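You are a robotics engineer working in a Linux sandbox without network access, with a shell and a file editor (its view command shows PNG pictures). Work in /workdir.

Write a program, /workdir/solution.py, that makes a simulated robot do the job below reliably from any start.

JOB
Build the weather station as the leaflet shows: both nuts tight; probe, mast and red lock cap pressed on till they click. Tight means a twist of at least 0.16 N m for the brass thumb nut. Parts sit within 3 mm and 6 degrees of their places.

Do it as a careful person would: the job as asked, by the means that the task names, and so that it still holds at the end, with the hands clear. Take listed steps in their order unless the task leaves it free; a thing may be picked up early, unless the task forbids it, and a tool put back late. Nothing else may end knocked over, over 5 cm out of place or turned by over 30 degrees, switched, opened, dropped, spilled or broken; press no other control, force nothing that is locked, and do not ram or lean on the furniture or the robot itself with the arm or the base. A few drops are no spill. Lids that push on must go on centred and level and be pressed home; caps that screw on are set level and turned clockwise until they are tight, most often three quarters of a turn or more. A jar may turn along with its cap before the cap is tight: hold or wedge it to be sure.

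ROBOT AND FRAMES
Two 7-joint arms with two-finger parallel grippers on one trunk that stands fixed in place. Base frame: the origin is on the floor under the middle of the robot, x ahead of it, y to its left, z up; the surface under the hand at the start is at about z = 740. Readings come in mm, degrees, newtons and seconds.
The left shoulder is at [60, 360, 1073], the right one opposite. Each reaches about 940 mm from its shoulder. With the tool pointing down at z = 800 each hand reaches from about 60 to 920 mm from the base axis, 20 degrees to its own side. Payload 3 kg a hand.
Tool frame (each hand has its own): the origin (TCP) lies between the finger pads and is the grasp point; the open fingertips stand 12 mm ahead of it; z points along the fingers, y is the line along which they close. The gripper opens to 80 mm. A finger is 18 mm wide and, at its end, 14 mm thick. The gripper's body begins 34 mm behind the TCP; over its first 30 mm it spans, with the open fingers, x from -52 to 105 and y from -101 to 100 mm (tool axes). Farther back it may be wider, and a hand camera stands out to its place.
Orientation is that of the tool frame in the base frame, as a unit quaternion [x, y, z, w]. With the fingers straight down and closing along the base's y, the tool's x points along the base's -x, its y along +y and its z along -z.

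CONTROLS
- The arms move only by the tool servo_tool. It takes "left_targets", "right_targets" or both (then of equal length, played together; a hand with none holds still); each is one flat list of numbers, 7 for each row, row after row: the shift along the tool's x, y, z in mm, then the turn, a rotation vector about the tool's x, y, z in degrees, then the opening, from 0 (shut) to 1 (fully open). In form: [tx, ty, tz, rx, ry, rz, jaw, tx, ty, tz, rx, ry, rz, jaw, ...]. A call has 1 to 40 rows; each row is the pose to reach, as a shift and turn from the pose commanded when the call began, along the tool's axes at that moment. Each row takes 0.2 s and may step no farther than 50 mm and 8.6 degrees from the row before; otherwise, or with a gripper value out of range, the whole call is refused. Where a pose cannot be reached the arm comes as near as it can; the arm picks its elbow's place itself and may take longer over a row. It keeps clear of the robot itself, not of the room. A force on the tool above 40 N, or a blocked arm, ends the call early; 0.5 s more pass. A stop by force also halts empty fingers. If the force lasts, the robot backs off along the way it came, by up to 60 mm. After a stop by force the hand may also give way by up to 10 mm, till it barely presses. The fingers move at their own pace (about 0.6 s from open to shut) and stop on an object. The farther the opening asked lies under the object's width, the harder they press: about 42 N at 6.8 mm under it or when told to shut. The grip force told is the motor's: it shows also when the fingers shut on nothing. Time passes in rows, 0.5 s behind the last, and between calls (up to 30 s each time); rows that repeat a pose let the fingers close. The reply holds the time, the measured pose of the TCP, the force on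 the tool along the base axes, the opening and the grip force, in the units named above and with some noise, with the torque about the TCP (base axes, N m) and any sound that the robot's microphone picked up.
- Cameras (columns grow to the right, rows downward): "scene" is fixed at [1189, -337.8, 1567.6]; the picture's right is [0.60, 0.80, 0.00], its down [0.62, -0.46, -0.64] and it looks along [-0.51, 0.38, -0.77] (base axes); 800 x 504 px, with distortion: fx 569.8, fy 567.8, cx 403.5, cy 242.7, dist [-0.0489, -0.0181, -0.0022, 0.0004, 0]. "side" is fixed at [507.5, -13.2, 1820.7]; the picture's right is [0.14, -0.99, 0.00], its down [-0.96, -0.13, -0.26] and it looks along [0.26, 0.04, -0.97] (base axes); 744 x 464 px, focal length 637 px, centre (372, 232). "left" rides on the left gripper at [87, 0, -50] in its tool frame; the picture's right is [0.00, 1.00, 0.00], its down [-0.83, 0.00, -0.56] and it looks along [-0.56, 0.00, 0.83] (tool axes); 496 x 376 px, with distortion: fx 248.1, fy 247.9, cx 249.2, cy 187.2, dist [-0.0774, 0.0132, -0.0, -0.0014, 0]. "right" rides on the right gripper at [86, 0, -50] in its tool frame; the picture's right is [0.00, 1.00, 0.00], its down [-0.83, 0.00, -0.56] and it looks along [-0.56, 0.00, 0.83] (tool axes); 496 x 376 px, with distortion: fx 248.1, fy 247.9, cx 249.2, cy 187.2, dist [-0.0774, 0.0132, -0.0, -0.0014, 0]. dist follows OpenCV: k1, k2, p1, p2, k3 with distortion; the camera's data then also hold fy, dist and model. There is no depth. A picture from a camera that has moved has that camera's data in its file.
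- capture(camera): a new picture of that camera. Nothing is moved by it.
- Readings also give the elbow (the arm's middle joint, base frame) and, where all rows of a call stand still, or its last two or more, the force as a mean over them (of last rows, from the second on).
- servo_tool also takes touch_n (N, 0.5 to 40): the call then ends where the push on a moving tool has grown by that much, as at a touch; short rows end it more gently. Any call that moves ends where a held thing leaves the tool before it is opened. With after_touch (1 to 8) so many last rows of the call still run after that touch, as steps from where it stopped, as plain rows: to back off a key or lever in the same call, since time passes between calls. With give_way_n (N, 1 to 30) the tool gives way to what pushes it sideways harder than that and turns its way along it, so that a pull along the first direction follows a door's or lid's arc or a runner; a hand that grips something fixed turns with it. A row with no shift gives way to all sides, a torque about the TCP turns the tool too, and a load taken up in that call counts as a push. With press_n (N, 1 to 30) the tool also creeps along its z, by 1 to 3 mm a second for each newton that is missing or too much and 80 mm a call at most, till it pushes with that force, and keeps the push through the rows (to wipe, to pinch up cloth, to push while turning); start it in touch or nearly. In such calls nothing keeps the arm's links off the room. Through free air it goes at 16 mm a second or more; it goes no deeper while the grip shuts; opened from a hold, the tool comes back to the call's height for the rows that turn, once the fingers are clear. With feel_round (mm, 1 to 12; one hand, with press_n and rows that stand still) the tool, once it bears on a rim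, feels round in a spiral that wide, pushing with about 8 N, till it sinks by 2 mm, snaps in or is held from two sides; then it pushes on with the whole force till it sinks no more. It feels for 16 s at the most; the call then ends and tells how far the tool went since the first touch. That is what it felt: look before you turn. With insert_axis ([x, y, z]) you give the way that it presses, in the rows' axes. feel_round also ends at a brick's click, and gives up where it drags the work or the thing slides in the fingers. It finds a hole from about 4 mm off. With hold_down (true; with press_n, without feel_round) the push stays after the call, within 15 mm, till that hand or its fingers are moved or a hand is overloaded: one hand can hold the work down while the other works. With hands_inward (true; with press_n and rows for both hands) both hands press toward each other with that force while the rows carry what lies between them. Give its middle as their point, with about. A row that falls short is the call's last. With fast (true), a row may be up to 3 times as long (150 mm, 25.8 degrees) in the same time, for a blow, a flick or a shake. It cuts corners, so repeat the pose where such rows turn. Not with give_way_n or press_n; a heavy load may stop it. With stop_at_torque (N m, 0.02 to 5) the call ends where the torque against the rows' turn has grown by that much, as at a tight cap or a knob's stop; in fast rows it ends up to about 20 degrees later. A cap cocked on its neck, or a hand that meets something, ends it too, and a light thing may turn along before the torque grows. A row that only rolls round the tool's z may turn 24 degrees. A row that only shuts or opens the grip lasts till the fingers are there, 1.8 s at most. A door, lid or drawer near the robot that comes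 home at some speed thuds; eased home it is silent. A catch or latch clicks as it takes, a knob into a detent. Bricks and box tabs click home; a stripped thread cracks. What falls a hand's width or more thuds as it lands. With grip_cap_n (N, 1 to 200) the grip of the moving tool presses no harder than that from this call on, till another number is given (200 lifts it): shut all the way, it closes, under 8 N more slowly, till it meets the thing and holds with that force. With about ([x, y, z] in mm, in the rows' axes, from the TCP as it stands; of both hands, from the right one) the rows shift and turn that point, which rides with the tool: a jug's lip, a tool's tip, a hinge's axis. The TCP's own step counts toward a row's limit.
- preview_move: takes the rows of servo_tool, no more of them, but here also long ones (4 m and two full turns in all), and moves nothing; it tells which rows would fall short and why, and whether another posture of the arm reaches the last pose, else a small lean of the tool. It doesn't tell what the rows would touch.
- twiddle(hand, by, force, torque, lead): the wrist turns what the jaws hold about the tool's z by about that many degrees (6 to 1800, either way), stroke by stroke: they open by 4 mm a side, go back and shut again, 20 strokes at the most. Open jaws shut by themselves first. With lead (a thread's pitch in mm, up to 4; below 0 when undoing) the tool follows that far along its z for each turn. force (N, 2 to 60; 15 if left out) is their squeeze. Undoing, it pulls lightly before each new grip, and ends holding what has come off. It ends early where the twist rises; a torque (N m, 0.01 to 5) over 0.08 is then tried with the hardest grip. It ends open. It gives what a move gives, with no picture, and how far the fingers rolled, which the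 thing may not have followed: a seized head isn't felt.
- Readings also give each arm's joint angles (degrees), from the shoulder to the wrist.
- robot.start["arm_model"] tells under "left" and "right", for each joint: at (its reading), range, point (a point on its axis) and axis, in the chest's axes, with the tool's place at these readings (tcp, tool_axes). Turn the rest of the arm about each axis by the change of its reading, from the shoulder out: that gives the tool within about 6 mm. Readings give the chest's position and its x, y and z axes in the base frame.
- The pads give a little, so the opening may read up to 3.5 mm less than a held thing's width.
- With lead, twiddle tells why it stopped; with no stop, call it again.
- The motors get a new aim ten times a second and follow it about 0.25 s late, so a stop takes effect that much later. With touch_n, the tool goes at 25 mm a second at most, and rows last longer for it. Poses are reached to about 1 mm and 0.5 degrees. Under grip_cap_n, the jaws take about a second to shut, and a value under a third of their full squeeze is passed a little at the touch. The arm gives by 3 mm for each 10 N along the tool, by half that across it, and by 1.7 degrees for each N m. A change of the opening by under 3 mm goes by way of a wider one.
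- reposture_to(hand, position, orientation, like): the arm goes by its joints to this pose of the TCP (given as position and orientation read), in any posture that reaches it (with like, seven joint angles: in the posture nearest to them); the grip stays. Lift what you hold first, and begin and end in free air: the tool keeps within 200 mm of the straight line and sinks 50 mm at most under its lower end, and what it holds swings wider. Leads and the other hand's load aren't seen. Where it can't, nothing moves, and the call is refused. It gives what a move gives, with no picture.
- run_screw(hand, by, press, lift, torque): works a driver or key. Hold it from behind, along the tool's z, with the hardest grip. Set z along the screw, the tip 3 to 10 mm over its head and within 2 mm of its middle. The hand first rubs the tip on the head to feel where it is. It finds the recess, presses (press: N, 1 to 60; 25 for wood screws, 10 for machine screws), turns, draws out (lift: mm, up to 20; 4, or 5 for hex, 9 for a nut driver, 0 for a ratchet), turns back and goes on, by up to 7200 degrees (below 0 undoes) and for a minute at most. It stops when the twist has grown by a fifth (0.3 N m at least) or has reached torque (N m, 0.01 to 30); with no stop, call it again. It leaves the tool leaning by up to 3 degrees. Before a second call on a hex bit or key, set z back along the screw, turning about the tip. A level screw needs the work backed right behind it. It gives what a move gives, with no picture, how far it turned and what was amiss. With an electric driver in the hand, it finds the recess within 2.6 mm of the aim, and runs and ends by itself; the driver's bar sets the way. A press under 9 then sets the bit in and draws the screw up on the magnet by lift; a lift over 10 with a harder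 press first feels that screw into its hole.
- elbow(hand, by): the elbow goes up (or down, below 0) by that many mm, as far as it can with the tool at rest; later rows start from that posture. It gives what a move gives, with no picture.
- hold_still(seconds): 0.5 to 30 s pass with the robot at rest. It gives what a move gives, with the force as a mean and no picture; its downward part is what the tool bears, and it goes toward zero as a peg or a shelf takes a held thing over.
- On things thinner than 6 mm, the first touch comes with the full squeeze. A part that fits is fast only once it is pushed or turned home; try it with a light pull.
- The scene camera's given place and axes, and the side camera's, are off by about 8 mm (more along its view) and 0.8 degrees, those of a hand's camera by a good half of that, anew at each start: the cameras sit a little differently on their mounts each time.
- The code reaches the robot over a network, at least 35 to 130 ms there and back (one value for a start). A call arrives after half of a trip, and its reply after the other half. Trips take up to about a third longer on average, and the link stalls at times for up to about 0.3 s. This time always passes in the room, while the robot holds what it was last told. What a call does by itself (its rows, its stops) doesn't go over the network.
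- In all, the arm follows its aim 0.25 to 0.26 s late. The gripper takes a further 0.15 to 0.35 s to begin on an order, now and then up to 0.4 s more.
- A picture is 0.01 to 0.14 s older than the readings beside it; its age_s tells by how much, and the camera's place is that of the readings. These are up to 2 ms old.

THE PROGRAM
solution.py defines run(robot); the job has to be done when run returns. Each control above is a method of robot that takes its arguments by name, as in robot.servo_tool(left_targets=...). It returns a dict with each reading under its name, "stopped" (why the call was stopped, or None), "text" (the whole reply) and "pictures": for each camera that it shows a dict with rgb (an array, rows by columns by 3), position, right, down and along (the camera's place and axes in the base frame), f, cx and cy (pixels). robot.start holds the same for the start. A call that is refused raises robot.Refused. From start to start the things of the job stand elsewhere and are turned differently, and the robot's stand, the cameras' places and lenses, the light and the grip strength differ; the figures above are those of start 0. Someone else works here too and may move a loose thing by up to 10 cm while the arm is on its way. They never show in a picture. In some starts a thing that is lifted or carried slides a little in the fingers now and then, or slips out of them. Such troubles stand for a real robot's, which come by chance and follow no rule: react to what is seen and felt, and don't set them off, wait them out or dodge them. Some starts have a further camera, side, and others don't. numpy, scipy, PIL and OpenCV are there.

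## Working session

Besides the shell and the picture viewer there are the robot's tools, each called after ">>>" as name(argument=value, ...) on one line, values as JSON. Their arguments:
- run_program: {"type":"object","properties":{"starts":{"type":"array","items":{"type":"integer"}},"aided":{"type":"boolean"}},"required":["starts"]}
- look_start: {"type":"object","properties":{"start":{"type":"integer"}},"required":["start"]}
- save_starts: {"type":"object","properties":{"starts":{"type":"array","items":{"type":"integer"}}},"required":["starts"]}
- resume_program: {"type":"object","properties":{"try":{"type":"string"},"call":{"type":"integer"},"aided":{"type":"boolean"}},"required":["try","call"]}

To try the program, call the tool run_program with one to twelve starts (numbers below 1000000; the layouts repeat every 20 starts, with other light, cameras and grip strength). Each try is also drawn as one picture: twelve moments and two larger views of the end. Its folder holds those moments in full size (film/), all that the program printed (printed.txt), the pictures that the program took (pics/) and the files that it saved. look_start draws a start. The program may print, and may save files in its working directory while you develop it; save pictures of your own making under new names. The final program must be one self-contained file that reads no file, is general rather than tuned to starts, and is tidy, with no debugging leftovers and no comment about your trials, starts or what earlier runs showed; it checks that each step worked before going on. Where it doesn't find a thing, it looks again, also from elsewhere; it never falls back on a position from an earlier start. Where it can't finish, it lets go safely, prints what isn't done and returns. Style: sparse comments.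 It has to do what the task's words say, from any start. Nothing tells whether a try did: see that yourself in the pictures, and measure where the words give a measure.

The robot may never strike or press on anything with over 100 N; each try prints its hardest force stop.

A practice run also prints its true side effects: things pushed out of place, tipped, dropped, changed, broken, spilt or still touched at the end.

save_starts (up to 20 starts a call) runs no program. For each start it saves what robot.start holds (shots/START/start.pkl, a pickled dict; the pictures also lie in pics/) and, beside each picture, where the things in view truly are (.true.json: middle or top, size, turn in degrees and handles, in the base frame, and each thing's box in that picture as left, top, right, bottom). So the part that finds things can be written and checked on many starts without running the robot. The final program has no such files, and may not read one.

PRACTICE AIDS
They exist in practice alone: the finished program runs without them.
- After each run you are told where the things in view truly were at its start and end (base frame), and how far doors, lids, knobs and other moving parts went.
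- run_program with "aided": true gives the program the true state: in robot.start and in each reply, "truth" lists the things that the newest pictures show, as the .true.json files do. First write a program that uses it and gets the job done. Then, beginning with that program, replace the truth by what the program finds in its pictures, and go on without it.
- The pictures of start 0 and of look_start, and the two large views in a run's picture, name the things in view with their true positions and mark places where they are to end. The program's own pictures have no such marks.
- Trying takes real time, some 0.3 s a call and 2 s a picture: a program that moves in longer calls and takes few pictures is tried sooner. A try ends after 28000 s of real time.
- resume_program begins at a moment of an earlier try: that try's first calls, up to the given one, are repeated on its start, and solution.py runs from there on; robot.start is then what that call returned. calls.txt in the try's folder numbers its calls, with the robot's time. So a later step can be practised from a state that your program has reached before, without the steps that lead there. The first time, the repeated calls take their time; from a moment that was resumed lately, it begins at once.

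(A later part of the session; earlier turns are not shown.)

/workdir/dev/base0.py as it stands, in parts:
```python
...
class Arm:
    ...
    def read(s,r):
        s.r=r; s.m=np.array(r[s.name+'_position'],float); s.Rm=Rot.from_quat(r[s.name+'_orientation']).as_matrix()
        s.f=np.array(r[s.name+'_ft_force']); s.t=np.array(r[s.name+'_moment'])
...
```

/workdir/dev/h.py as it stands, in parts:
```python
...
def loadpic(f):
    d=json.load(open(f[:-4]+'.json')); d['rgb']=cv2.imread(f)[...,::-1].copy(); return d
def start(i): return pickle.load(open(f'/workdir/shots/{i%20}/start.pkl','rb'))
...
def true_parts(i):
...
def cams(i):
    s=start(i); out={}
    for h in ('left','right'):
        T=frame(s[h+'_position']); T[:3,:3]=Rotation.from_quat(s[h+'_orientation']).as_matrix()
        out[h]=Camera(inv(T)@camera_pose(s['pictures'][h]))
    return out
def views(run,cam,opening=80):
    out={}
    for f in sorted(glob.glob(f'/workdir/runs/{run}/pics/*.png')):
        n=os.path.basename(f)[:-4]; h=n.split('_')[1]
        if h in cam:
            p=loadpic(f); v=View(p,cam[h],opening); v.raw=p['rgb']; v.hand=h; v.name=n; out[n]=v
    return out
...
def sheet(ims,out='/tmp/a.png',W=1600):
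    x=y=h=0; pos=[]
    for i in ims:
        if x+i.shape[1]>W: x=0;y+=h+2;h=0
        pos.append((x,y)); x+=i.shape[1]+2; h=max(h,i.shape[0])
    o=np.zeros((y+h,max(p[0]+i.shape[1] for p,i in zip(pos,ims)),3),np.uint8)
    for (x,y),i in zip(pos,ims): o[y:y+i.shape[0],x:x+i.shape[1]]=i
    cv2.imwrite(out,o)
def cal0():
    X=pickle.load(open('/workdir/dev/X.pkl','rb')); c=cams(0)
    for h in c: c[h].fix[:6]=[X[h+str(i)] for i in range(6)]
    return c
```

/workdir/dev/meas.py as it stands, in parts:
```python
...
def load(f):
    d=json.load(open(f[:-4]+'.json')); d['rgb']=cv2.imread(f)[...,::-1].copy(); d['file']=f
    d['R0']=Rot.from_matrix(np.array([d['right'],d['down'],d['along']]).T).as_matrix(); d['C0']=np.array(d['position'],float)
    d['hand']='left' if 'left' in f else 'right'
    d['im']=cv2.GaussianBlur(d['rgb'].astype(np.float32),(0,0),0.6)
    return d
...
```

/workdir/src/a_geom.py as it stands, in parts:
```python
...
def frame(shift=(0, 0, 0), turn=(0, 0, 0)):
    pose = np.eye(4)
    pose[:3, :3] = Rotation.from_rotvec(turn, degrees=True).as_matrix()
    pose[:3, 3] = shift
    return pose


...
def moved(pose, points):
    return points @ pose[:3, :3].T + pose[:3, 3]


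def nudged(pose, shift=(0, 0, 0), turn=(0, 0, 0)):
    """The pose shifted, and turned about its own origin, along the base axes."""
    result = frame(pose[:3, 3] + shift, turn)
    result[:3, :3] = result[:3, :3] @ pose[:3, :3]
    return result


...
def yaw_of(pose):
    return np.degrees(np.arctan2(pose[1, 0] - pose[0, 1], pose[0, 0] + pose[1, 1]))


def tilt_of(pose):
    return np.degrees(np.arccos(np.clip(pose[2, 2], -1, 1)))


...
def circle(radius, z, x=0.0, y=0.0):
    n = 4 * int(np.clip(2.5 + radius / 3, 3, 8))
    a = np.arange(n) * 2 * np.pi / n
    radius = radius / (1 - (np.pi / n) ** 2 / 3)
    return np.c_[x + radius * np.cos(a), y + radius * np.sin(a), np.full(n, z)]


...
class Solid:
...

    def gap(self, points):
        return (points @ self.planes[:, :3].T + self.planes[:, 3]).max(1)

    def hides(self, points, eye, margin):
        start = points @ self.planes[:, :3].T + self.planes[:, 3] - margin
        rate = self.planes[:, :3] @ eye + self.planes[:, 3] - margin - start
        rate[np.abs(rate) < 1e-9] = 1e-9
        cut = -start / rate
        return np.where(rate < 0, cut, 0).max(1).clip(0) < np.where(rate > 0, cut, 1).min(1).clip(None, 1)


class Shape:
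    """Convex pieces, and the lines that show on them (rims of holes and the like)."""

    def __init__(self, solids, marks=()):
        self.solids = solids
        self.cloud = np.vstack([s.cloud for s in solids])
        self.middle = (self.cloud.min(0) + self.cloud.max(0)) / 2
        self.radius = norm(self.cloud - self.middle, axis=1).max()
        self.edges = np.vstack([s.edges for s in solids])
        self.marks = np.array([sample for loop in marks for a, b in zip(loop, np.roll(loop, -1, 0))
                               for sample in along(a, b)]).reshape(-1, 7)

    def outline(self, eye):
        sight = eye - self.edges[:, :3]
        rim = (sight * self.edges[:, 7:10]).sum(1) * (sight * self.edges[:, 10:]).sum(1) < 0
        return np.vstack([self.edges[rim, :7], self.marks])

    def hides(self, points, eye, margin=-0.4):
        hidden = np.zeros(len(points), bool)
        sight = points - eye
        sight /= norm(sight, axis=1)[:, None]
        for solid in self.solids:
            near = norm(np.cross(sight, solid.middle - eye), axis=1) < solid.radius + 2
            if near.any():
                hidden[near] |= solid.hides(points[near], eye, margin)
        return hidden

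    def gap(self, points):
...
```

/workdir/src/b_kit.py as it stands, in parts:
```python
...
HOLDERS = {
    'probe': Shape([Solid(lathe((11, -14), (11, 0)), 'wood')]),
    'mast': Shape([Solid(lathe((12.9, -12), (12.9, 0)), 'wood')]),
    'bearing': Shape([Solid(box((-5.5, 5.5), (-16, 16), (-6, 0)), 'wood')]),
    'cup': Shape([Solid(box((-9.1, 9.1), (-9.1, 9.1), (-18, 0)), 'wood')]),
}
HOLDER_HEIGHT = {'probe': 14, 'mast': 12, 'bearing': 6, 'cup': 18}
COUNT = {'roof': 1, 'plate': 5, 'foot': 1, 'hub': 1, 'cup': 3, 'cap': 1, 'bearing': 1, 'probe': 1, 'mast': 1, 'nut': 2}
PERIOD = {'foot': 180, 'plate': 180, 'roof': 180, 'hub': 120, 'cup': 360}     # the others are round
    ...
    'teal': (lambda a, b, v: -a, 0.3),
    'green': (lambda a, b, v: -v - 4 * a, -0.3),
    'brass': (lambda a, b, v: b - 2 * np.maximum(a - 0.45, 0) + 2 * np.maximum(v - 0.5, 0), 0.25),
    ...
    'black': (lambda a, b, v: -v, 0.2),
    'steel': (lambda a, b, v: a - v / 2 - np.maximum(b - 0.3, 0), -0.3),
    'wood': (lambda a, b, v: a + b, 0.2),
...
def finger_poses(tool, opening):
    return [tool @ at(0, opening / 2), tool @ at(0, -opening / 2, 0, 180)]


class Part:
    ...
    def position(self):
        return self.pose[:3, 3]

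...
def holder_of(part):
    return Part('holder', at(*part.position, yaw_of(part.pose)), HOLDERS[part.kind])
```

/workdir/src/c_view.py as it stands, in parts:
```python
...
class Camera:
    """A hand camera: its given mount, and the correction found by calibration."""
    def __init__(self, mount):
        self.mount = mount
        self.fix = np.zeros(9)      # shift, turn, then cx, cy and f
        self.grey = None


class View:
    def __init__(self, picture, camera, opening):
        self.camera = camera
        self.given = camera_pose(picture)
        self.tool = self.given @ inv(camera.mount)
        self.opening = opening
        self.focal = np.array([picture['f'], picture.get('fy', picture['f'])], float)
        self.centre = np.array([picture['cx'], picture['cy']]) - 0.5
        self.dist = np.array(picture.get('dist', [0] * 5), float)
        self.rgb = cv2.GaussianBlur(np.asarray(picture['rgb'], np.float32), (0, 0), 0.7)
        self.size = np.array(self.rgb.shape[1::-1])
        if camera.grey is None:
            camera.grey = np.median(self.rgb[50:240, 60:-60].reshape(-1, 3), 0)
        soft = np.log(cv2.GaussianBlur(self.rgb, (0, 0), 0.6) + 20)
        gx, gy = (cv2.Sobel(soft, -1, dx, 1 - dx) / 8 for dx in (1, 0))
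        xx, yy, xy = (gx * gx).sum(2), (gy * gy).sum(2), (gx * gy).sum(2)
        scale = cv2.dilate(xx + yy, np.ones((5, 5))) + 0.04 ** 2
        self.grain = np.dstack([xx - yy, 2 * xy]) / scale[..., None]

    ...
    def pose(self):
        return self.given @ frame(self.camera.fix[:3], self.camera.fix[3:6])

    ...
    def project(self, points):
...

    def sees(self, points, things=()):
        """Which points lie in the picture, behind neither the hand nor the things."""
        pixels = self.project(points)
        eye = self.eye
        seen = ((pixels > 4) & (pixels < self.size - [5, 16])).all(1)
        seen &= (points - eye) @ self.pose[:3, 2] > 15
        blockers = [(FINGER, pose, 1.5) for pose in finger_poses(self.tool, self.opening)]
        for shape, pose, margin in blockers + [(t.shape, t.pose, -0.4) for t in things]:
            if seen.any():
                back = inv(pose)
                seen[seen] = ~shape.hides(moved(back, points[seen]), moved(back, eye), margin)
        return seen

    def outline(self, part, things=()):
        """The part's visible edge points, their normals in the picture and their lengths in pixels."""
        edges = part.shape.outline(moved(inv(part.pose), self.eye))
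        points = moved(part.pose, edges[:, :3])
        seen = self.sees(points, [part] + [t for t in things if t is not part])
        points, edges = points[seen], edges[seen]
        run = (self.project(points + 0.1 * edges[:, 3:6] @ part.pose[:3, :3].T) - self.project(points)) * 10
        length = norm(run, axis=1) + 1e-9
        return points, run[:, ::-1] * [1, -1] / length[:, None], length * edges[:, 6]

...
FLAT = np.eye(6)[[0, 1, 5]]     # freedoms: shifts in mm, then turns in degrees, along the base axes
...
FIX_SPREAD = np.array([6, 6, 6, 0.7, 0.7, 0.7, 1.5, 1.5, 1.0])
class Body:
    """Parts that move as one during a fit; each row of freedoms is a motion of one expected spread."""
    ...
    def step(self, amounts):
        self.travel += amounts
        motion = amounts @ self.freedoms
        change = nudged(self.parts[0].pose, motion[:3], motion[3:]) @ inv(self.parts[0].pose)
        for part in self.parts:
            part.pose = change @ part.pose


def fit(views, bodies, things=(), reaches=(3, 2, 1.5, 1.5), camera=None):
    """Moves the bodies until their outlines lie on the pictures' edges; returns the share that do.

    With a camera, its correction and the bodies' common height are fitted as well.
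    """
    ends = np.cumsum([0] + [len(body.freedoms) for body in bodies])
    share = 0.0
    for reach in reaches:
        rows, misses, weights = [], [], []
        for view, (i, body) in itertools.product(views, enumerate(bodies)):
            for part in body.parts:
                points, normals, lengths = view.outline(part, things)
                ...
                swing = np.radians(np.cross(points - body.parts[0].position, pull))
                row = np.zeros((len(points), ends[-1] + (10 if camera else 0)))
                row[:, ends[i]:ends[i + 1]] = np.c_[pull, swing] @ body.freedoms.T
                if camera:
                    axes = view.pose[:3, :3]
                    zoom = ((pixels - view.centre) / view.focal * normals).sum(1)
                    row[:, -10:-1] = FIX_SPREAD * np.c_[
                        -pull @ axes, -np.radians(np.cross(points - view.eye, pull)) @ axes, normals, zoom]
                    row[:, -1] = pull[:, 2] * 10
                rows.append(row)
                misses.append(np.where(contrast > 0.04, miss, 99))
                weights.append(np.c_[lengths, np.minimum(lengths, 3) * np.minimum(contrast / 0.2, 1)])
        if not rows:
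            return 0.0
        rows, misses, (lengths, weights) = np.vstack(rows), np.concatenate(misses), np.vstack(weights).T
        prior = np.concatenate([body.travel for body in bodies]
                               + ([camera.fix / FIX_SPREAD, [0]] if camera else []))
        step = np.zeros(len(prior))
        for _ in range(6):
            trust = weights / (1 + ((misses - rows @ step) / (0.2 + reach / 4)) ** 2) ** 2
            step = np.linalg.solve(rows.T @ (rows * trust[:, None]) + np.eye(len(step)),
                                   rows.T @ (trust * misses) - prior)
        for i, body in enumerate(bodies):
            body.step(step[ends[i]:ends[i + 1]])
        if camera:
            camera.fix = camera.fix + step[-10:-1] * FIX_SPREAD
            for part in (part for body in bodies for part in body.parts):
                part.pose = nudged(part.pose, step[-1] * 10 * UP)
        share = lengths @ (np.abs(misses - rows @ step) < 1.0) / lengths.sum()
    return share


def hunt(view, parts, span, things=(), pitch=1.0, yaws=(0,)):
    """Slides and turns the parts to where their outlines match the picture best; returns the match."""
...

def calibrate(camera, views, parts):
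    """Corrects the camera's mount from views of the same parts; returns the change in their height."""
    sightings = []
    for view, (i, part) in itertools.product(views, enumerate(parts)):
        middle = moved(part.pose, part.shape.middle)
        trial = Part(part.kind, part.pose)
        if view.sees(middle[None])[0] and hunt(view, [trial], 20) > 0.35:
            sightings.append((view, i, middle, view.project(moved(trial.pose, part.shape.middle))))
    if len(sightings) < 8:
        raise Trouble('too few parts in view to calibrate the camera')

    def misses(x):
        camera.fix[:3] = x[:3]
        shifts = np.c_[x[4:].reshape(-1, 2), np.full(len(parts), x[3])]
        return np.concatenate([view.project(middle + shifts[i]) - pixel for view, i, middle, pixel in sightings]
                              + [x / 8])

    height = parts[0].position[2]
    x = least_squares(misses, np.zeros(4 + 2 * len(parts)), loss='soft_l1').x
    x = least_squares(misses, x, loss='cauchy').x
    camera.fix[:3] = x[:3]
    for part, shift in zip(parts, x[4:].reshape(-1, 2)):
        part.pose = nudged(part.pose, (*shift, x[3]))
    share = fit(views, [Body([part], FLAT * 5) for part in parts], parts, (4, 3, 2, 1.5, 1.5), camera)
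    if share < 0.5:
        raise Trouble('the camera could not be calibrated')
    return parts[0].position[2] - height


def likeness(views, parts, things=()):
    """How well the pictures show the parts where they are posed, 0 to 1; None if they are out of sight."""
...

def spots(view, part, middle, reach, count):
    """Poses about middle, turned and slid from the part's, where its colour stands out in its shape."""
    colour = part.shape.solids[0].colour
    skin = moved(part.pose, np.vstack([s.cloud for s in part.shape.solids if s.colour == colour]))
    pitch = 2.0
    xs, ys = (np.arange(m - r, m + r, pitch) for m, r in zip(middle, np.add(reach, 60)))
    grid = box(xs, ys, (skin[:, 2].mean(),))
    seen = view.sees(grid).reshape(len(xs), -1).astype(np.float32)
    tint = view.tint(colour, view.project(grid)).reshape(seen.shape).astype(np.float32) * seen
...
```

View /tmp/a.png

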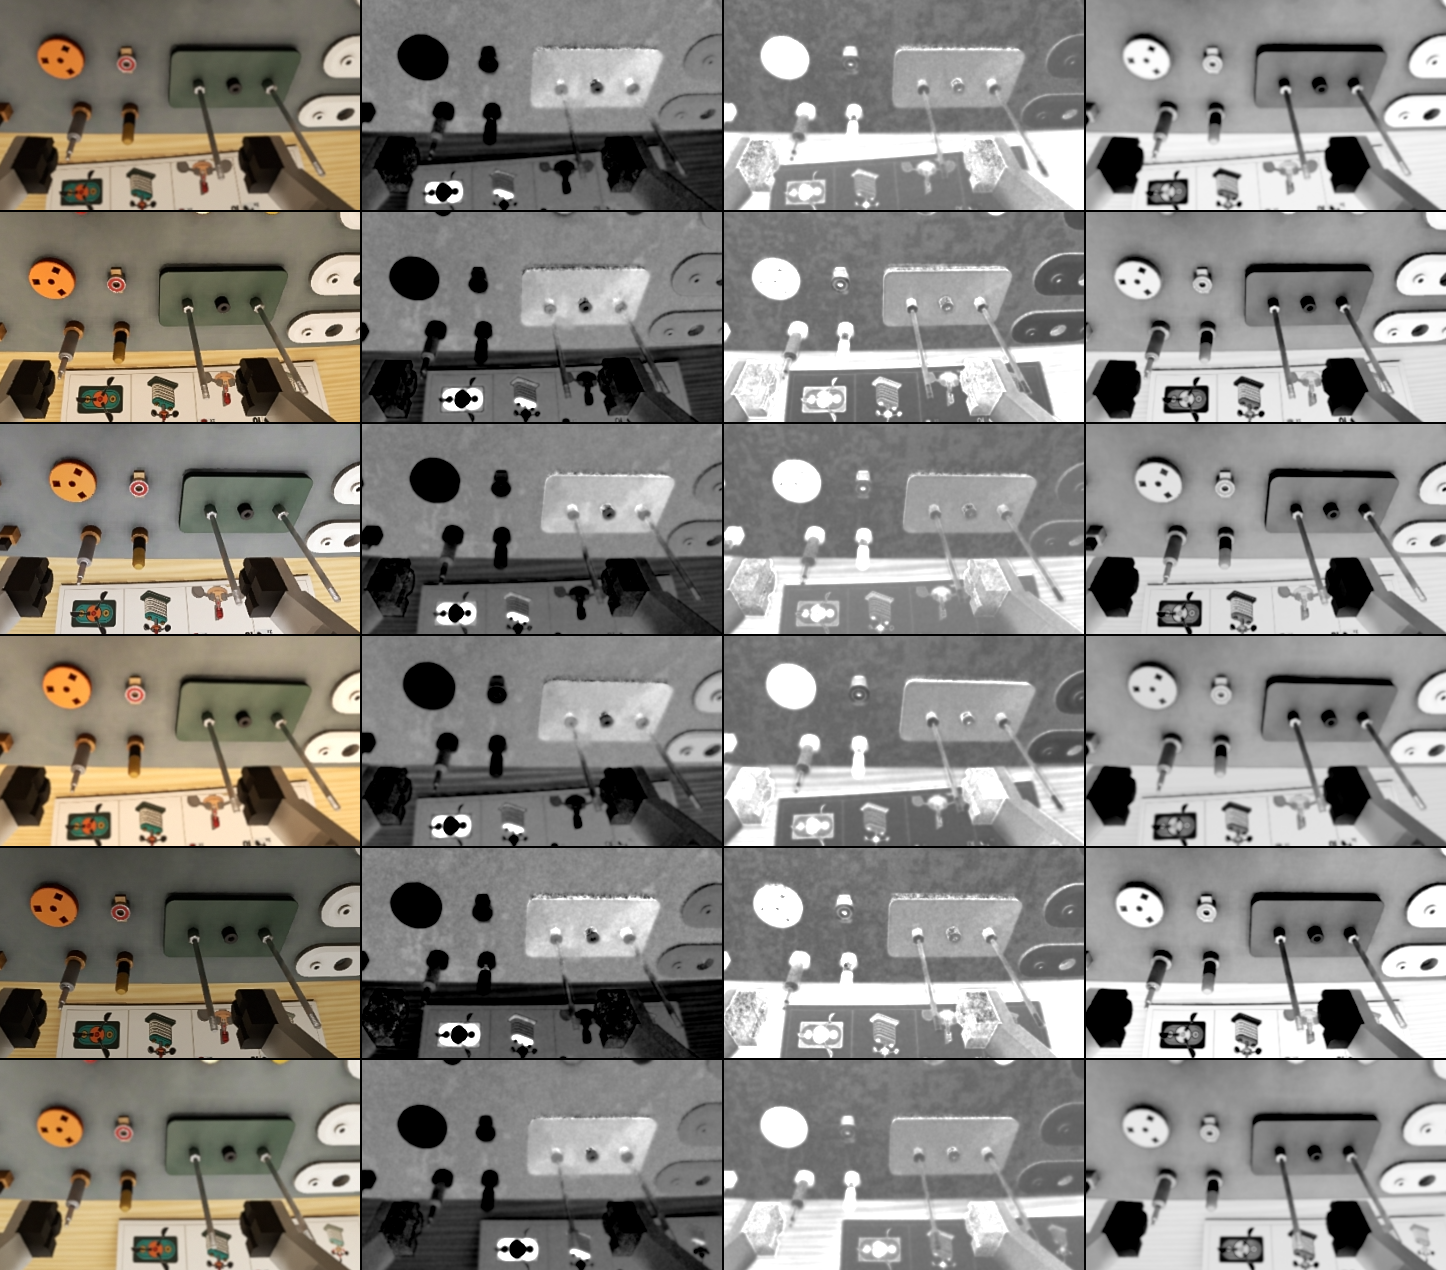

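```bash
cd /workdir && python3 - <<'EOF'
s=open('src/b_kit.py').read()
s=s.replace("""'green': (lambda a, b, v: -v - 4 * a, -0.3),""","""'green': (lambda a, b, v: 4 * np.maximum(0.2 - np.abs(a + 0.2), 0), 0.1),""")
s=s.replace("""'steel': (lambda a, b, v: a - v / 2 - np.maximum(b - 0.3, 0), -0.3),""","""'steel': (lambda a, b, v: 2 * np.minimum(a, 0.2) + np.minimum(-v, 0.5) - np.maximum(b - 0.4, 0), -0.6),""")
open('src/b_kit.py','w').write(s)
s=open('src/c_view.py').read()
s=s[:s.index('def spots')]+'''def spots(view, part, middle, reach, things, count):
    """Poses about middle, turned and slid from the part's, where its colour stands out in its shape."""
    colour = part.shape.solids[0].colour
    pieces = [moved(part.pose, s.cloud) - part.position for s in part.shape.solids if s.colour == colour]
    whole = np.vstack(pieces)
    pitch = 3.0 if part.shape.radius > 50 else 2.0
    half = int(norm(whole[:, :2], axis=1).max() / pitch) + 5
    xs, ys = (np.arange(m - r, m + r, pitch) for m, r in zip(middle, np.add(reach, half * pitch)))
    grid = box(xs, ys, (part.position[2] + whole[:, 2].mean(),))
    seen = view.sees(grid + (grid - view.eye) / 2, things).reshape(len(xs), -1).astype(np.float32)
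    tint = view.tint(colour, view.project(grid)).reshape(seen.shape).astype(np.float32) * seen
    if tilt_of(part.pose) % 175 > 5:
        yaws = np.arange(0, 360, 10)
    else:
        yaws = np.arange(0, 1 if part.kind == 'hub' else PERIOD.get(part.kind, 1), 6)
    scores = []
    for yaw in yaws:
        inside = np.zeros((2 * half + 1,) * 2, np.float32)
        for piece in pieces:
            corners = np.rint(moved(at(yaw=yaw), piece)[:, 1::-1] / pitch).astype(np.int32) + half
            cv2.fillConvexPoly(inside, cv2.convexHull(corners), 1)
        means = []
        for mask in (inside, cv2.dilate(inside, np.ones((7, 7))) - inside):
            total, cover = (cv2.filter2D(image, -1, mask / mask.sum(), borderType=cv2.BORDER_CONSTANT)
                            for image in (tint, seen))
            means.append(np.where(cover > 0.5, total / (np.abs(cover) + 1e-6), np.nan))
        scores.append(np.nan_to_num(means[0] - means[1]))
    score, turn = np.max(scores, 0), np.argmax(scores, 0)
    score[np.abs(xs - middle[0]) > reach[0]] = 0
    score[:, np.abs(ys - middle[1]) > reach[1]] = 0
    poses = []
    while len(poses) < count and score.max() > 0.06:
        i, j = np.unravel_index(score.argmax(), score.shape)
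        poses.append(at(xs[i], ys[j], 0, yaws[turn[i, j]]) @ at(*-part.position[:2]) @ part.pose)
        score[np.hypot(xs[:, None] - xs[i], ys - ys[j]) < max(16, 0.8 * np.ptp(whole, axis=0)[:2].min())] = 0
    return poses


def overlaps(part, things):
    cloud = part.cloud()[::4]
    return any(thing.shape.gap(moved(inv(thing.pose), cloud)) < -3 for thing in things)


def find(views, kind, rest, middle, reach, things, count=4):
    """Candidates (likeness, part) for a part of that kind lying as rest does, best first."""
    in_holder = kind in HOLDERS and kind != 'bearing' and tilt_of(rest) < 5
    found = []
    for view in views:
        sure = [part for score, part in found if score > 0.5]
        for pose in spots(view, Part(kind, rest), middle, reach, [*things, *sure], count - len(sure)):
            parts = [Part(kind, pose)]
            parts += [holder_of(parts[0])] if in_holder else []
            if kind == 'hub':
                hunt(view, parts, 6, things, yaws=range(0, 120, 5))
            elif kind in PERIOD or tilt_of(rest) > 5:
                hunt(view, parts, 9, things, 1.5, range(-9, 10, 3))
            else:
                hunt(view, parts, 20 if in_holder else 8, things)
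            if (likeness([view], parts, things) or 0) > 0.15:
                fit(views, [Body(parts, FLAT * 4)], things, (3, 1.5))
                found.append((likeness(views, parts, things) or 0.0, parts[0]))
    best = []
    for score, part in sorted(found, key=lambda item: -item[0]):
        if score > 0.15 and not overlaps(part, [*things, *(other for _, other in best)]):
            best.append((score, part))
    return best

'''
open('src/c_view.py','w').write(s)
EOF
cd dev && cat > t5.py <<'EOF'
from h import *
cal=pickle.load(open('cal.pkl','rb'))
for i in map(int,sys.argv[1:]):
    c=cams(i); vs=[]
    for f in sorted(glob.glob(f'/workdir/runs/010_start{i}/pics/*.png')):
        n=os.path.basename(f)[:-4]; h=n.split('_')[1]
        if h in c and n[:3]!='000': v=View(loadpic(f),c[h],80); v.hand=h; vs.append(v)
    T=true_parts(i); f=[p for p in T if p.kind=='foot'][0]; T=[p for p in T if p.kind!='cap']+[Part('cap',f.pose@at(150,-120))]
    def run(vs,z,mid,reach,tag):
        s=tag; things=[]; t=time.time()
        for k,n in COUNT.items():
            F=find(vs,k,at(0,0,z+HOLDER_HEIGHT.get(k,0)),mid,reach,things,n+2)
            s+=f' {k}:'
            for sc,p in F:
                d=min(norm((q.position-p.position)[:2]) for q in T if q.kind==k)
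                if d<15 or sc>.25: s+=f'{sc:.2f}'+('' if d<15 else '!')+(f'({d:.1f})' if len(vs)>2 and 1.5<d<15 else '')+' '
                if d<15: things+=[p]+([holder_of(p)] if k in HOLDERS else [])
        print(s,round(time.time()-t))
    run(vs[:2],745,(750,200),(170,300),f'{i} l'); run(vs[5:7],745,(750,-150),(170,280),f'{i} r')
    for h in c: c[h].fix=cal[i,h][0]
    run(vs,749,(750,50),(170,450),f'{i} all')
EOF
python3 t5.py 1 5 13 19
```

```text
Still running in the background as job /tmp/bash_jobs.1000/ee593a904f6b (pid 2246).
```

```bash
sleep 45; cat /tmp/bash_jobs.1000/ee593a904f6b/stdout /tmp/bash_jobs.1000/ee593a904f6b/stderr; top -bn1 | head -12; env | grep -i -E "thread|omp"
```

```text
top - 18:50:09 up  1:24,  0 users,  load average: 1.12, 1.11, 0.82
Tasks: 75 total, 2 running, 73 sleep, 0 d-sleep, 0 stopped, 0 zombie
%Cpu(s): 45.5 us,  3.6 sy,  0.0 ni, 34.5 id,  3.6 wa,  0.0 hi,  0.0 si, 12.7 st 
MiB Mem :   3987.3 total,   3619.0 free,    427.5 used,    128.3 buff/cache     
MiB Swap:      0.0 total,      0.0 free,      0.0 used.   3559.8 avail Mem 

  PID USER      PR  NI    VIRT    RES    SHR S  %CPU  %MEM     TIME+ COMMAND
 2250 agent     20   0  606528 233992  57800 R  96.0   5.7  11:07.38 python3.13
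 1998 root      20   0       0      0      0 I   4.8   0.0   0:07.09 kdamond.0
 2270 agent     20   0    8484   5604   3344 R   4.8   0.1   0:00.01 top
    1 root      10 -10   67044  12616   9772 S   0.0   0.3   0:20.13 process_a+
    2 root      20   0       0      0      0 S   0.0   0.0   0:00.00 kthreadd
```

```bash
kill -- -$(cat /tmp/bash_jobs.1000/ee593a904f6b/pid); cd /workdir/dev && timeout -s INT 170 python3 -u -m cProfile -o /tmp/p t5.py 5 2>&1 | tail -8 | cut -c1-400; python3 -c "
import pstats; pstats.Stats('/tmp/p').sort_stats('cumtime').print_stats(22)" | cut -c1-150 | tail -26
```

```text
                  ~~~~~~~~~~~^^^^^^^^^^^^^^^^^^^^^^^^^^^^^^^^^^^^^^^^^^^^^^^^^^^^^
  File "/workdir/src/a_geom.py", line 157, in hides
    hidden[near] |= solid.hides(points[near], eye, margin)
                    ~~~~~~~~~~~^^^^^^^^^^^^^^^^^^^^^^^^^^^
  File "/workdir/src/a_geom.py", line 128, in hides
    rate[np.abs(rate) < 1e-9] = 1e-9
         ~~~~~~^^^^^^
KeyboardInterrupt

   ncalls  tottime  percall  cumtime  percall filename:lineno(function)
    513/1    0.014    0.000  169.734  169.734 {built-in method builtins.exec}
        1    0.002    0.002  169.734  169.734 t5.py:1(<module>)
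        3    0.002    0.001  166.455   55.485 t5.py:9(run)
       28    0.046    0.002  166.445    5.944 /workdir/src/c_view.py:299(find)
      114    3.167    0.028   99.083    0.869 /workdir/src/c_view.py:256(spots)
     8179    4.744    0.001   69.804    0.009 /workdir/src/c_view.py:67(sees)
    12948    0.238    0.000   66.164    0.005 /workdir/src/c_view.py:279(<genexpr>)
     8632   65.574    0.008   65.574    0.008 {filter2D}
    77070    6.507    0.000   52.699    0.001 /workdir/src/a_geom.py:150(hides)
     5925    0.615    0.000   41.350    0.007 /workdir/src/c_view.py:80(outline)
      323    1.186    0.004   29.953    0.093 /workdir/src/c_view.py:183(hunt)
      444    0.186    0.000   23.000    0.052 /workdir/src/c_view.py:234(likeness)
      121    0.354    0.003   14.199    0.117 /workdir/src/c_view.py:133(fit)
   675507   13.015    0.000   13.015    0.000 {method 'reduce' of 'numpy.ufunc' objects}
    30931    8.568    0.000   12.172    0.000 /workdir/src/c_view.py:47(project)
    27391    7.079    0.000    9.464    0.000 /workdir/src/a_geom.py:125(hides)
     3210    0.396    0.000    8.637    0.003 /workdir/src/c_view.py:90(edge_match)
```

```bash
cd /workdir && python3 - <<'EOF'
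s=open('src/a_geom.py').read()
a=s.index('    def hides(self, points, eye, margin=-0.4)'); b=s.index('    def gap(self, points):\n        least')
s=s[:a]+'''    def hides(self, points, eye, margin):
        hidden = np.zeros(len(points), bool)
        sight = points - eye
        towards = self.middles - eye
        aside = (towards ** 2).sum(1) - (sight @ towards.T) ** 2 / (sight ** 2).sum(1)[:, None]
        for solid, near in zip(self.solids, (aside < (self.radii + 2) ** 2).T):
            if near.any():
                hidden[near] |= solid.hides(points[near], eye, margin)
        return hidden

'''+s[b:]
s=s.replace('''        self.edges = np.vstack([s.edges for s in solids])
''','''        self.middles = np.array([s.middle for s in solids])
        self.radii = np.array([s.radius for s in solids])
        self.edges = np.vstack([s.edges for s in solids])
''')
open('src/a_geom.py','w').write(s)
s=open('src/c_view.py').read()
a=s.index('    def sees(self'); b=s.index('    def outline(self, part')
s=s[:a]+'''    def sees(self, points, things=()):
        """Which points lie in the picture, behind neither the hand nor the things."""
        pixels = self.project(points)
        eye = self.eye
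        seen = ((pixels > 4) & (pixels < self.size - [5, 16])).all(1)
        seen &= (points - eye) @ self.pose[:3, 2] > 15
        if not seen.any():
            return seen
        blockers = self.fingers + list(things)
        sight = points[seen] - eye
        towards = np.array([moved(thing.pose, thing.shape.middle) for thing in blockers]) - eye
        aside = (towards ** 2).sum(1) - ((sight @ towards.T) ** 2 / (sight ** 2).sum(1)[:, None]).max(0)
        for thing, squared in zip(blockers, aside):
            if squared < (thing.shape.radius + 2) ** 2:
                back = inv(thing.pose)
                margin = 1.5 if thing.kind == 'finger' else -0.4
                seen[seen] = ~thing.shape.hides(moved(back, points[seen]), moved(back, eye), margin)
        return seen

'''+s[b:]
s=s.replace('''        self.opening = opening
''','''        self.fingers = [Part('finger', pose, FINGER) for pose in finger_poses(self.tool, opening)]
''')
s=s.replace('''        return self.given @ frame(self.camera.fix[:3], self.camera.fix[3:6])''','''        return self.given @ self.camera.offset''')
s=s.replace('''        self.fix = np.zeros(9)      # shift, turn, then cx, cy and f
        self.grey = None
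''','''        self.grey = None
        self.correct(np.zeros(9))

    def correct(self, fix):
        self.fix = fix      # shift, turn, then cx, cy and f
        self.offset = frame(fix[:3], fix[3:6])
''')
s=s.replace("camera.fix = camera.fix + step[-10:-1] * FIX_SPREAD","camera.correct(camera.fix + step[-10:-1] * FIX_SPREAD)")
s=s.replace("camera.fix[:3] = x[:3]","camera.correct(np.r_[x[:3], np.zeros(6)])")
s=s.replace('''    xs, ys = (np.arange(m - r, m + r, pitch) for m, r in zip(middle, np.add(reach, half * pitch)))
''','''    aim = (view.eye + 180 * view.pose[:3, 2])[:2]
    low, high = np.maximum(np.subtract(middle, reach), aim - 190), np.minimum(np.add(middle, reach), aim + 190)
    if (low >= high).any():
        return []
    xs, ys = (np.arange(a - half * pitch, b + half * pitch, pitch) for a, b in zip(low, high))
''')
s=s.replace('''    score[np.abs(xs - middle[0]) > reach[0]] = 0
    score[:, np.abs(ys - middle[1]) > reach[1]] = 0
''','''    score[:half] = score[-half:] = score[:, :half] = score[:, -half:] = 0
''')
s=s.replace("pitch = 3.0 if part.shape.radius > 50 else 2.0","pitch = np.clip(part.shape.radius / 14, 2, 4)")
s=s.replace("PERIOD.get(part.kind, 1), 6)","PERIOD.get(part.kind, 1), 10)")
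s=s.replace("while len(poses) < count and score.max() > 0.06:","while len(poses) < count and score.max() > 0.1:")
s=s.replace('''def find(views, kind, rest, middle, reach, things, count=4):
    """Candidates (likeness, part) for a part of that kind lying as rest does, best first."""''','''def find(views, kind, rest, middle, reach, things, count=1):
    """Candidates (likeness, part) for count parts of that kind lying as rest does, best first."""''')
s=s.replace('''        for pose in spots(view, Part(kind, rest), middle, reach, [*things, *sure], count - len(sure)):
''','''        if len(sure) >= count:
            break
        for pose in spots(view, Part(kind, rest), middle, reach, [*things, *sure], count - len(sure) + 2):
''')
open('src/c_view.py','w').write(s)
EOF
cd dev && sed -i 's/c\[h\].fix\[:6\]=\[X\[h+str(i)\] for i in range(6)\]/c[h].correct(np.array([X[h+str(i)] for i in range(6)]+[0.5,0.5,0]))/' h.py && sed -i '1i import os; os.environ["OMP_NUM_THREADS"]=os.environ["OPENBLAS_NUM_THREADS"]="1"' h.py && sed -i 's/c\[h\].fix=cal\[i,h\]\[0\]/c[h].correct(cal[i,h][0])/; s/things,n+2)/things,n)/' t5.py && timeout 250 python3 -u t5.py 5 & cd /workdir/dev; sleep 3; timeout 250 python3 -u t5.py 19; wait
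```

```text
5 l roof:0.64  plate:0.58 0.53 0.50 0.47 0.46 0.45  foot:0.48  hub: cup: cap: bearing: probe:0.41  mast: nut:0.66 0.38  8
19 l roof:0.74  plate:0.67 0.67 0.65 0.56 0.55  foot:0.48  hub: cup: cap: bearing:0.26  probe:0.52  mast: nut:0.66 0.45  7
5 r roof: plate: foot:0.56  hub:0.45 0.42  cup:0.44 0.41  cap:0.56  bearing:0.25 0.23  probe:0.41 0.41  mast:0.36 0.35  nut:0.66 0.49  7
19 r roof: plate: foot:0.53  hub:0.53  cup:0.33 0.33  cap:0.57  bearing:0.26 0.22  probe:0.38 0.38  mast:0.37 0.37 0.35 0.34  nut:0.61 0.52  7
5 all roof:0.68  plate:0.67 0.64 0.61 0.56 0.52 0.48  foot:0.56  hub:0.54  cup:0.47 0.47 0.47  cap:0.64  bearing:0.33 0.33 0.33 0.26  probe:0.44 0.43 0.43 0.43 0.43  mast:0.40 0.40 0.40 0.40 0.40 0.40 0.34 0.25(2.5)  nut:0.57 0.54  44
19 all roof:0.68  plate:0.69 0.64 0.60 0.54 0.53  foot:0.49 0.49 0.49 0.49  hub:0.48(1.7) 0.48(1.7) 0.47(1.7) 0.47(1.7) 0.47(1.7)  cup:0.41 0.38(1.9) 0.19(10.8)  cap:0.62  bearing:0.27(1.7) 0.27(1.7) 0.25(2.9) 0.24(1.5) 0.23(4.3) 0.21(5.0)  probe:0.35(3.2) 0.34(3.2) 0.32(3.8)  mast:0.40 0.31(3.2)  nut:0.51 0.50  50
```

```bash
cd /workdir && python3 - <<'EOF'
s=open('src/c_view.py').read()
a=s.index('def overlaps'); b=s.index('def find(')
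s=s[:a]+'''def overlaps(part, things):
    core = moved(part.pose, np.vstack([part.shape.middles[:1], part.shape.cloud[::4]]))
    return any(thing.shape.gap(moved(inv(thing.pose), core)) < -2.5 for thing in things)


'''+s[b:]
s=s.replace("sure = [part for score, part in found if score > 0.5]","sure = [part for score, part in found if score > 0.35]")
s=s.replace('''                found.append((likeness(views, parts, things) or 0.0, parts[0]))
    best = []
    for score, part in sorted(found, key=lambda item: -item[0]):
        if score > 0.15 and not overlaps(part, [*things, *(other for _, other in best)]):
            best.append((score, part))
    return best
''','''                score = likeness(views, parts, things) or 0.0
                rivals = [item for item in found if overlaps(parts[0], [item[1]])]
                if score > max([0.15] + [item[0] for item in rivals]) and not overlaps(parts[0], things):
                    found = [item for item in found if item not in rivals] + [(score, parts[0])]
    return sorted(found, key=lambda item: -item[0])
''')
s=s.replace("def fit(views, bodies, things=(), reaches=(3, 2, 1.5, 1.5), camera=None):","def fit(views, bodies, things=(), reaches=(3, 2, 1.5, 1.5), camera=None, rise=0.0):")
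s=s.replace("With a camera, its correction and the bodies' common height are fitted as well.","With a camera, its correction is fitted as well, and the bodies' common height within about rise.")
s=s.replace("row[:, -1] = pull[:, 2] * 10","row[:, -1] = pull[:, 2] * rise").replace("step[-1] * 10 * UP","step[-1] * rise * UP")
s=s.replace("def calibrate(camera, views, parts):","def calibrate(camera, views, parts, rise):").replace("np.full(len(parts), x[3])]","np.full(len(parts), x[3] * rise / 8)]").replace("(*shift, x[3]))","(*shift, x[3] * rise / 8))").replace("(4, 3, 2, 1.5, 1.5), camera)","(4, 3, 2, 1.5, 1.5), camera, rise)")
open('src/c_view.py','w').write(s)
EOF
cd dev && cat >> h.py <<'EOF'
KIT=[('foot',0,0)]+[('plate',-175,y) for y in (-120,-30,60)]+[('plate',-340,y) for y in (-120,-30)]+[('roof',-340,60),('nut',-35,-120),('nut',35,-120),('probe',125,55),('mast',190,55),('bearing',125,-25),('hub',200,-30),('cap',150,-120)]+[('cup',300,y) for y in (-115,-30,55)]
def kit_parts(i):
    T=[p for p in true_parts(i) if p.kind!='cup']; F=[p for p in T if p.kind=='foot'][0].pose
    A=np.array([min(([x,y,0] for k,x,y in KIT if k==p.kind),key=lambda q:norm(moved(F,np.array(q,float))[:2]-p.position[:2])) for p in T],float); B=np.array([p.position for p in T])
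    x=least_squares(lambda x:(moved(at(x[0],x[1],0,x[2]),A)-B)[:,:2].ravel(),[*F[:2,3],yaw_of(F)]).x
    return [Part(k,at(x[0],x[1],749,x[2])@at(a,b,HOLDER_HEIGHT.get(k,0))@frame(turn=(0,2*(k=='cup'),0))) for k,a,b in KIT]
EOF
cat > t3.py <<'EOF'
from h import *
for i in map(int,sys.argv[1:]):
    c=cams(i); V=views(f'010_start{i}',c); T=kit_parts(i); dz=-4; out={}
    for h in c:
        vs=[v for v in V.values() if v.hand==h and v.name[:3]!='000']
        T0=[p for p in T if (p.position[1]>-30 if h=='left' else p.position[1]<100)]
        P=[Part(p.kind,nudged(p.pose,(3,-2,dz))) for p in T0]
        t=time.time(); dz+=calibrate(c[h],vs,P,8 if h=='left' else 0)
        e=np.array([(p.position-q.position)[:2] for p,q in zip(P,T0)])
        print(i,h,'dz',round(dz,2),c[h].fix,'err mean',e.mean(0),' '.join(f'{p.kind[:3]}{norm(x):.1f}' for p,x in zip(P,e)))
        out[h]=(c[h].fix,dz)
    pickle.dump(out,open(f'cal{i}.pkl','wb'))
EOF
python3 t3.py 1 5 8 12 > /tmp/o1 & python3 t3.py 13 14 16 19 > /tmp/o2; wait; cat /tmp/o1 /tmp/o2
```

```text
1 left dz -0.69 [ 1.4   4.29  0.31  0.14  0.42  0.02 -0.25  0.25 -0.33] err mean [0.04 0.41] foo0.5 pla0.3 pla0.3 pla0.4 pla0.3 pla0.4 roo0.5 nut0.6 nut0.5
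1 right dz -0.69 [ 1.27  0.85 -4.8  -0.33 -0.3   0.13 -0.22  0.13  0.54] err mean [ 0.73 -0.21] foo0.6 nut0.7 nut0.6 pro1.6 mas0.8 bea0.7 hub0.6 cap0.5 cup0.6 cup0.6 cup1.5
5 left dz 0.16 [-3.53  0.13 -9.58  0.03  0.04  0.02 -0.59  0.33 -0.49] err mean [-0.32 -0.31] foo0.7 pla0.4 pla0.5 pla0.5 pla0.6 pla0.7 roo0.6 nut0.3 nut0.3
5 right dz 0.16 [ 1.16 -2.79 -4.91 -0.01  0.42  0.44  0.07 -0.45  0.26] err mean [-0.4  -0.26] foo0.3 nut0.8 nut0.8 pro0.7 mas0.5 bea0.4 hub0.5 cap0.8 cup1.4 cup1.0 cup1.1
8 left dz 0.01 [ 5.39  1.28  6.61  0.31 -0.04 -0.13 -0.09  0.58 -0.1 ] err mean [-0.65 -0.01] foo0.9 pla0.7 pla0.7 pla0.6 pla0.6 pla0.6 roo0.4 nut0.6 nut0.8
8 right dz 0.01 [ 1.14  3.2  -2.03 -0.07  0.13 -0.24 -0.09 -0.43  0.62] err mean [0.37 1.02] foo1.3 nut1.2 nut1.2 pro1.9 mas1.3 bea1.4 hub1.1 cap1.2 cup0.3 cup0.8 cup1.3
12 left dz -0.21 [ 1.73 -3.12  9.24  0.02  0.11 -0.04 -0.01 -0.24 -0.29] err mean [-0.16 -0.08] foo3.3 pla0.3 pla0.3 pla0.3 pla0.3 pla0.2 roo0.4 nut0.1 nut0.1
12 right dz -0.21 [ 0.81  6.34 -2.28 -0.17  0.49 -0.15 -0.77 -0.04  0.8 ] err mean [ 0.06 -0.86] foo0.9 nut0.9 nut0.7 pro0.7 mas0.8 bea0.4 hub0.7 cap0.7 cup1.6 cup1.3 cup2.1
13 left dz -0.58 [ 4.55  6.88 -3.06  0.15 -0.32 -0.26 -0.14 -0.59 -0.39] err mean [-0.5  -0.15] foo0.4 pla0.6 pla0.6 pla0.4 pla0.6 pla0.6 roo0.5 nut0.6 nut0.6
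13 right dz -0.58 [ 4.14 -0.61 -1.83 -0.29 -0.12 -0.05 -0.58  0.11  0.76] err mean [0.4  0.52] foo0.6 nut0.5 nut0.6 pro1.2 mas0.9 bea0.8 hub0.6 cap0.6 cup0.2 cup0.6 cup1.0
14 left dz 0.54 [ 5.67 -0.25  2.87  0.09  0.03 -0.17  0.22 -0.32 -0.74] err mean [ 0.39 -0.49] foo0.6 pla0.7 pla0.8 pla0.8 pla0.6 pla0.6 roo0.7 nut0.5 nut0.4
14 right dz 0.54 [ 3.12 -3.44 -3.84  0.16 -0.29  0.31 -1.09 -0.61  0.37] err mean [-0.59 -0.55] foo0.7 nut0.9 nut0.9 pro0.3 mas0.6 bea0.7 hub0.8 cap0.9 cup1.3 cup1.2 cup1.0
16 left dz 0.21 [ 1.91 -0.45  3.82  0.12 -0.07  0.17 -0.11 -0.01 -0.29] err mean [-0.07  0.21] foo0.7 pla0.1 pla0.0 pla0.2 pla0.2 pla0.1 roo0.1 nut0.5 nut0.7
16 right dz 0.21 [-5.85 -2.24  2.93  0.25  0.07  0.16 -0.46 -0.49  0.49] err mean [ 0.5  -0.07] foo0.2 nut0.4 nut0.3 pro1.1 mas0.9 bea0.6 hub0.6 cap0.3 cup0.5 cup0.5 cup1.3
19 left dz -0.79 [-3.77 -4.31 -7.6  -0.28 -0.49  0.16 -0.03 -0.09  0.26] err mean [-0.46  0.44] foo0.8 pla0.6 pla0.6 pla0.5 pla0.6 pla0.6 roo0.6 nut0.8 nut0.7
19 right dz -0.79 [ 0.49 -1.35 -7.19  0.18 -0.75  0.06 -0.77 -0.08  1.59] err mean [0.53 0.53] foo0.8 nut0.4 nut0.8 pro2.1 mas1.5 bea1.3 hub0.8 cap0.7 cup0.4 cup0.2 cup1.2
```

```bash
cd /workdir/dev && cat > t8.py <<'EOF'
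from h import *
ims=[]
for i in range(20):
    s=start(i); c=cams(i); p=s['pictures']['scene']; cam=Camera(np.eye(4)); v=View(p,cam,80); F=kit_parts(i)[0].pose
    xs=np.arange(820,1010,1.0); ys=np.arange(-300,450,1.0)
    g=box(xs,ys,(749,)); uv=v.project(g).reshape(len(xs),len(ys),2).astype(np.float32)
    im=cv2.remap(np.asarray(p['rgb'])[...,::-1].copy(),uv[...,0],uv[...,1],cv2.INTER_LINEAR)
    for q in kit_parts(i):
        cv2.circle(im,(int(q.position[1]+300),int(q.position[0]-820)),2,(0,0,255),-1)
    x=int(F[0,3]+145-820); cv2.line(im,(0,x),(750,x),(0,255,0),1)
    cv2.putText(im,str(i),(5,180),0,.7,(255,0,0),2); ims.append(im[10:160])
sheet(ims,W=1510)
EOF
python3 t8.py
```

```text
(no output)
```

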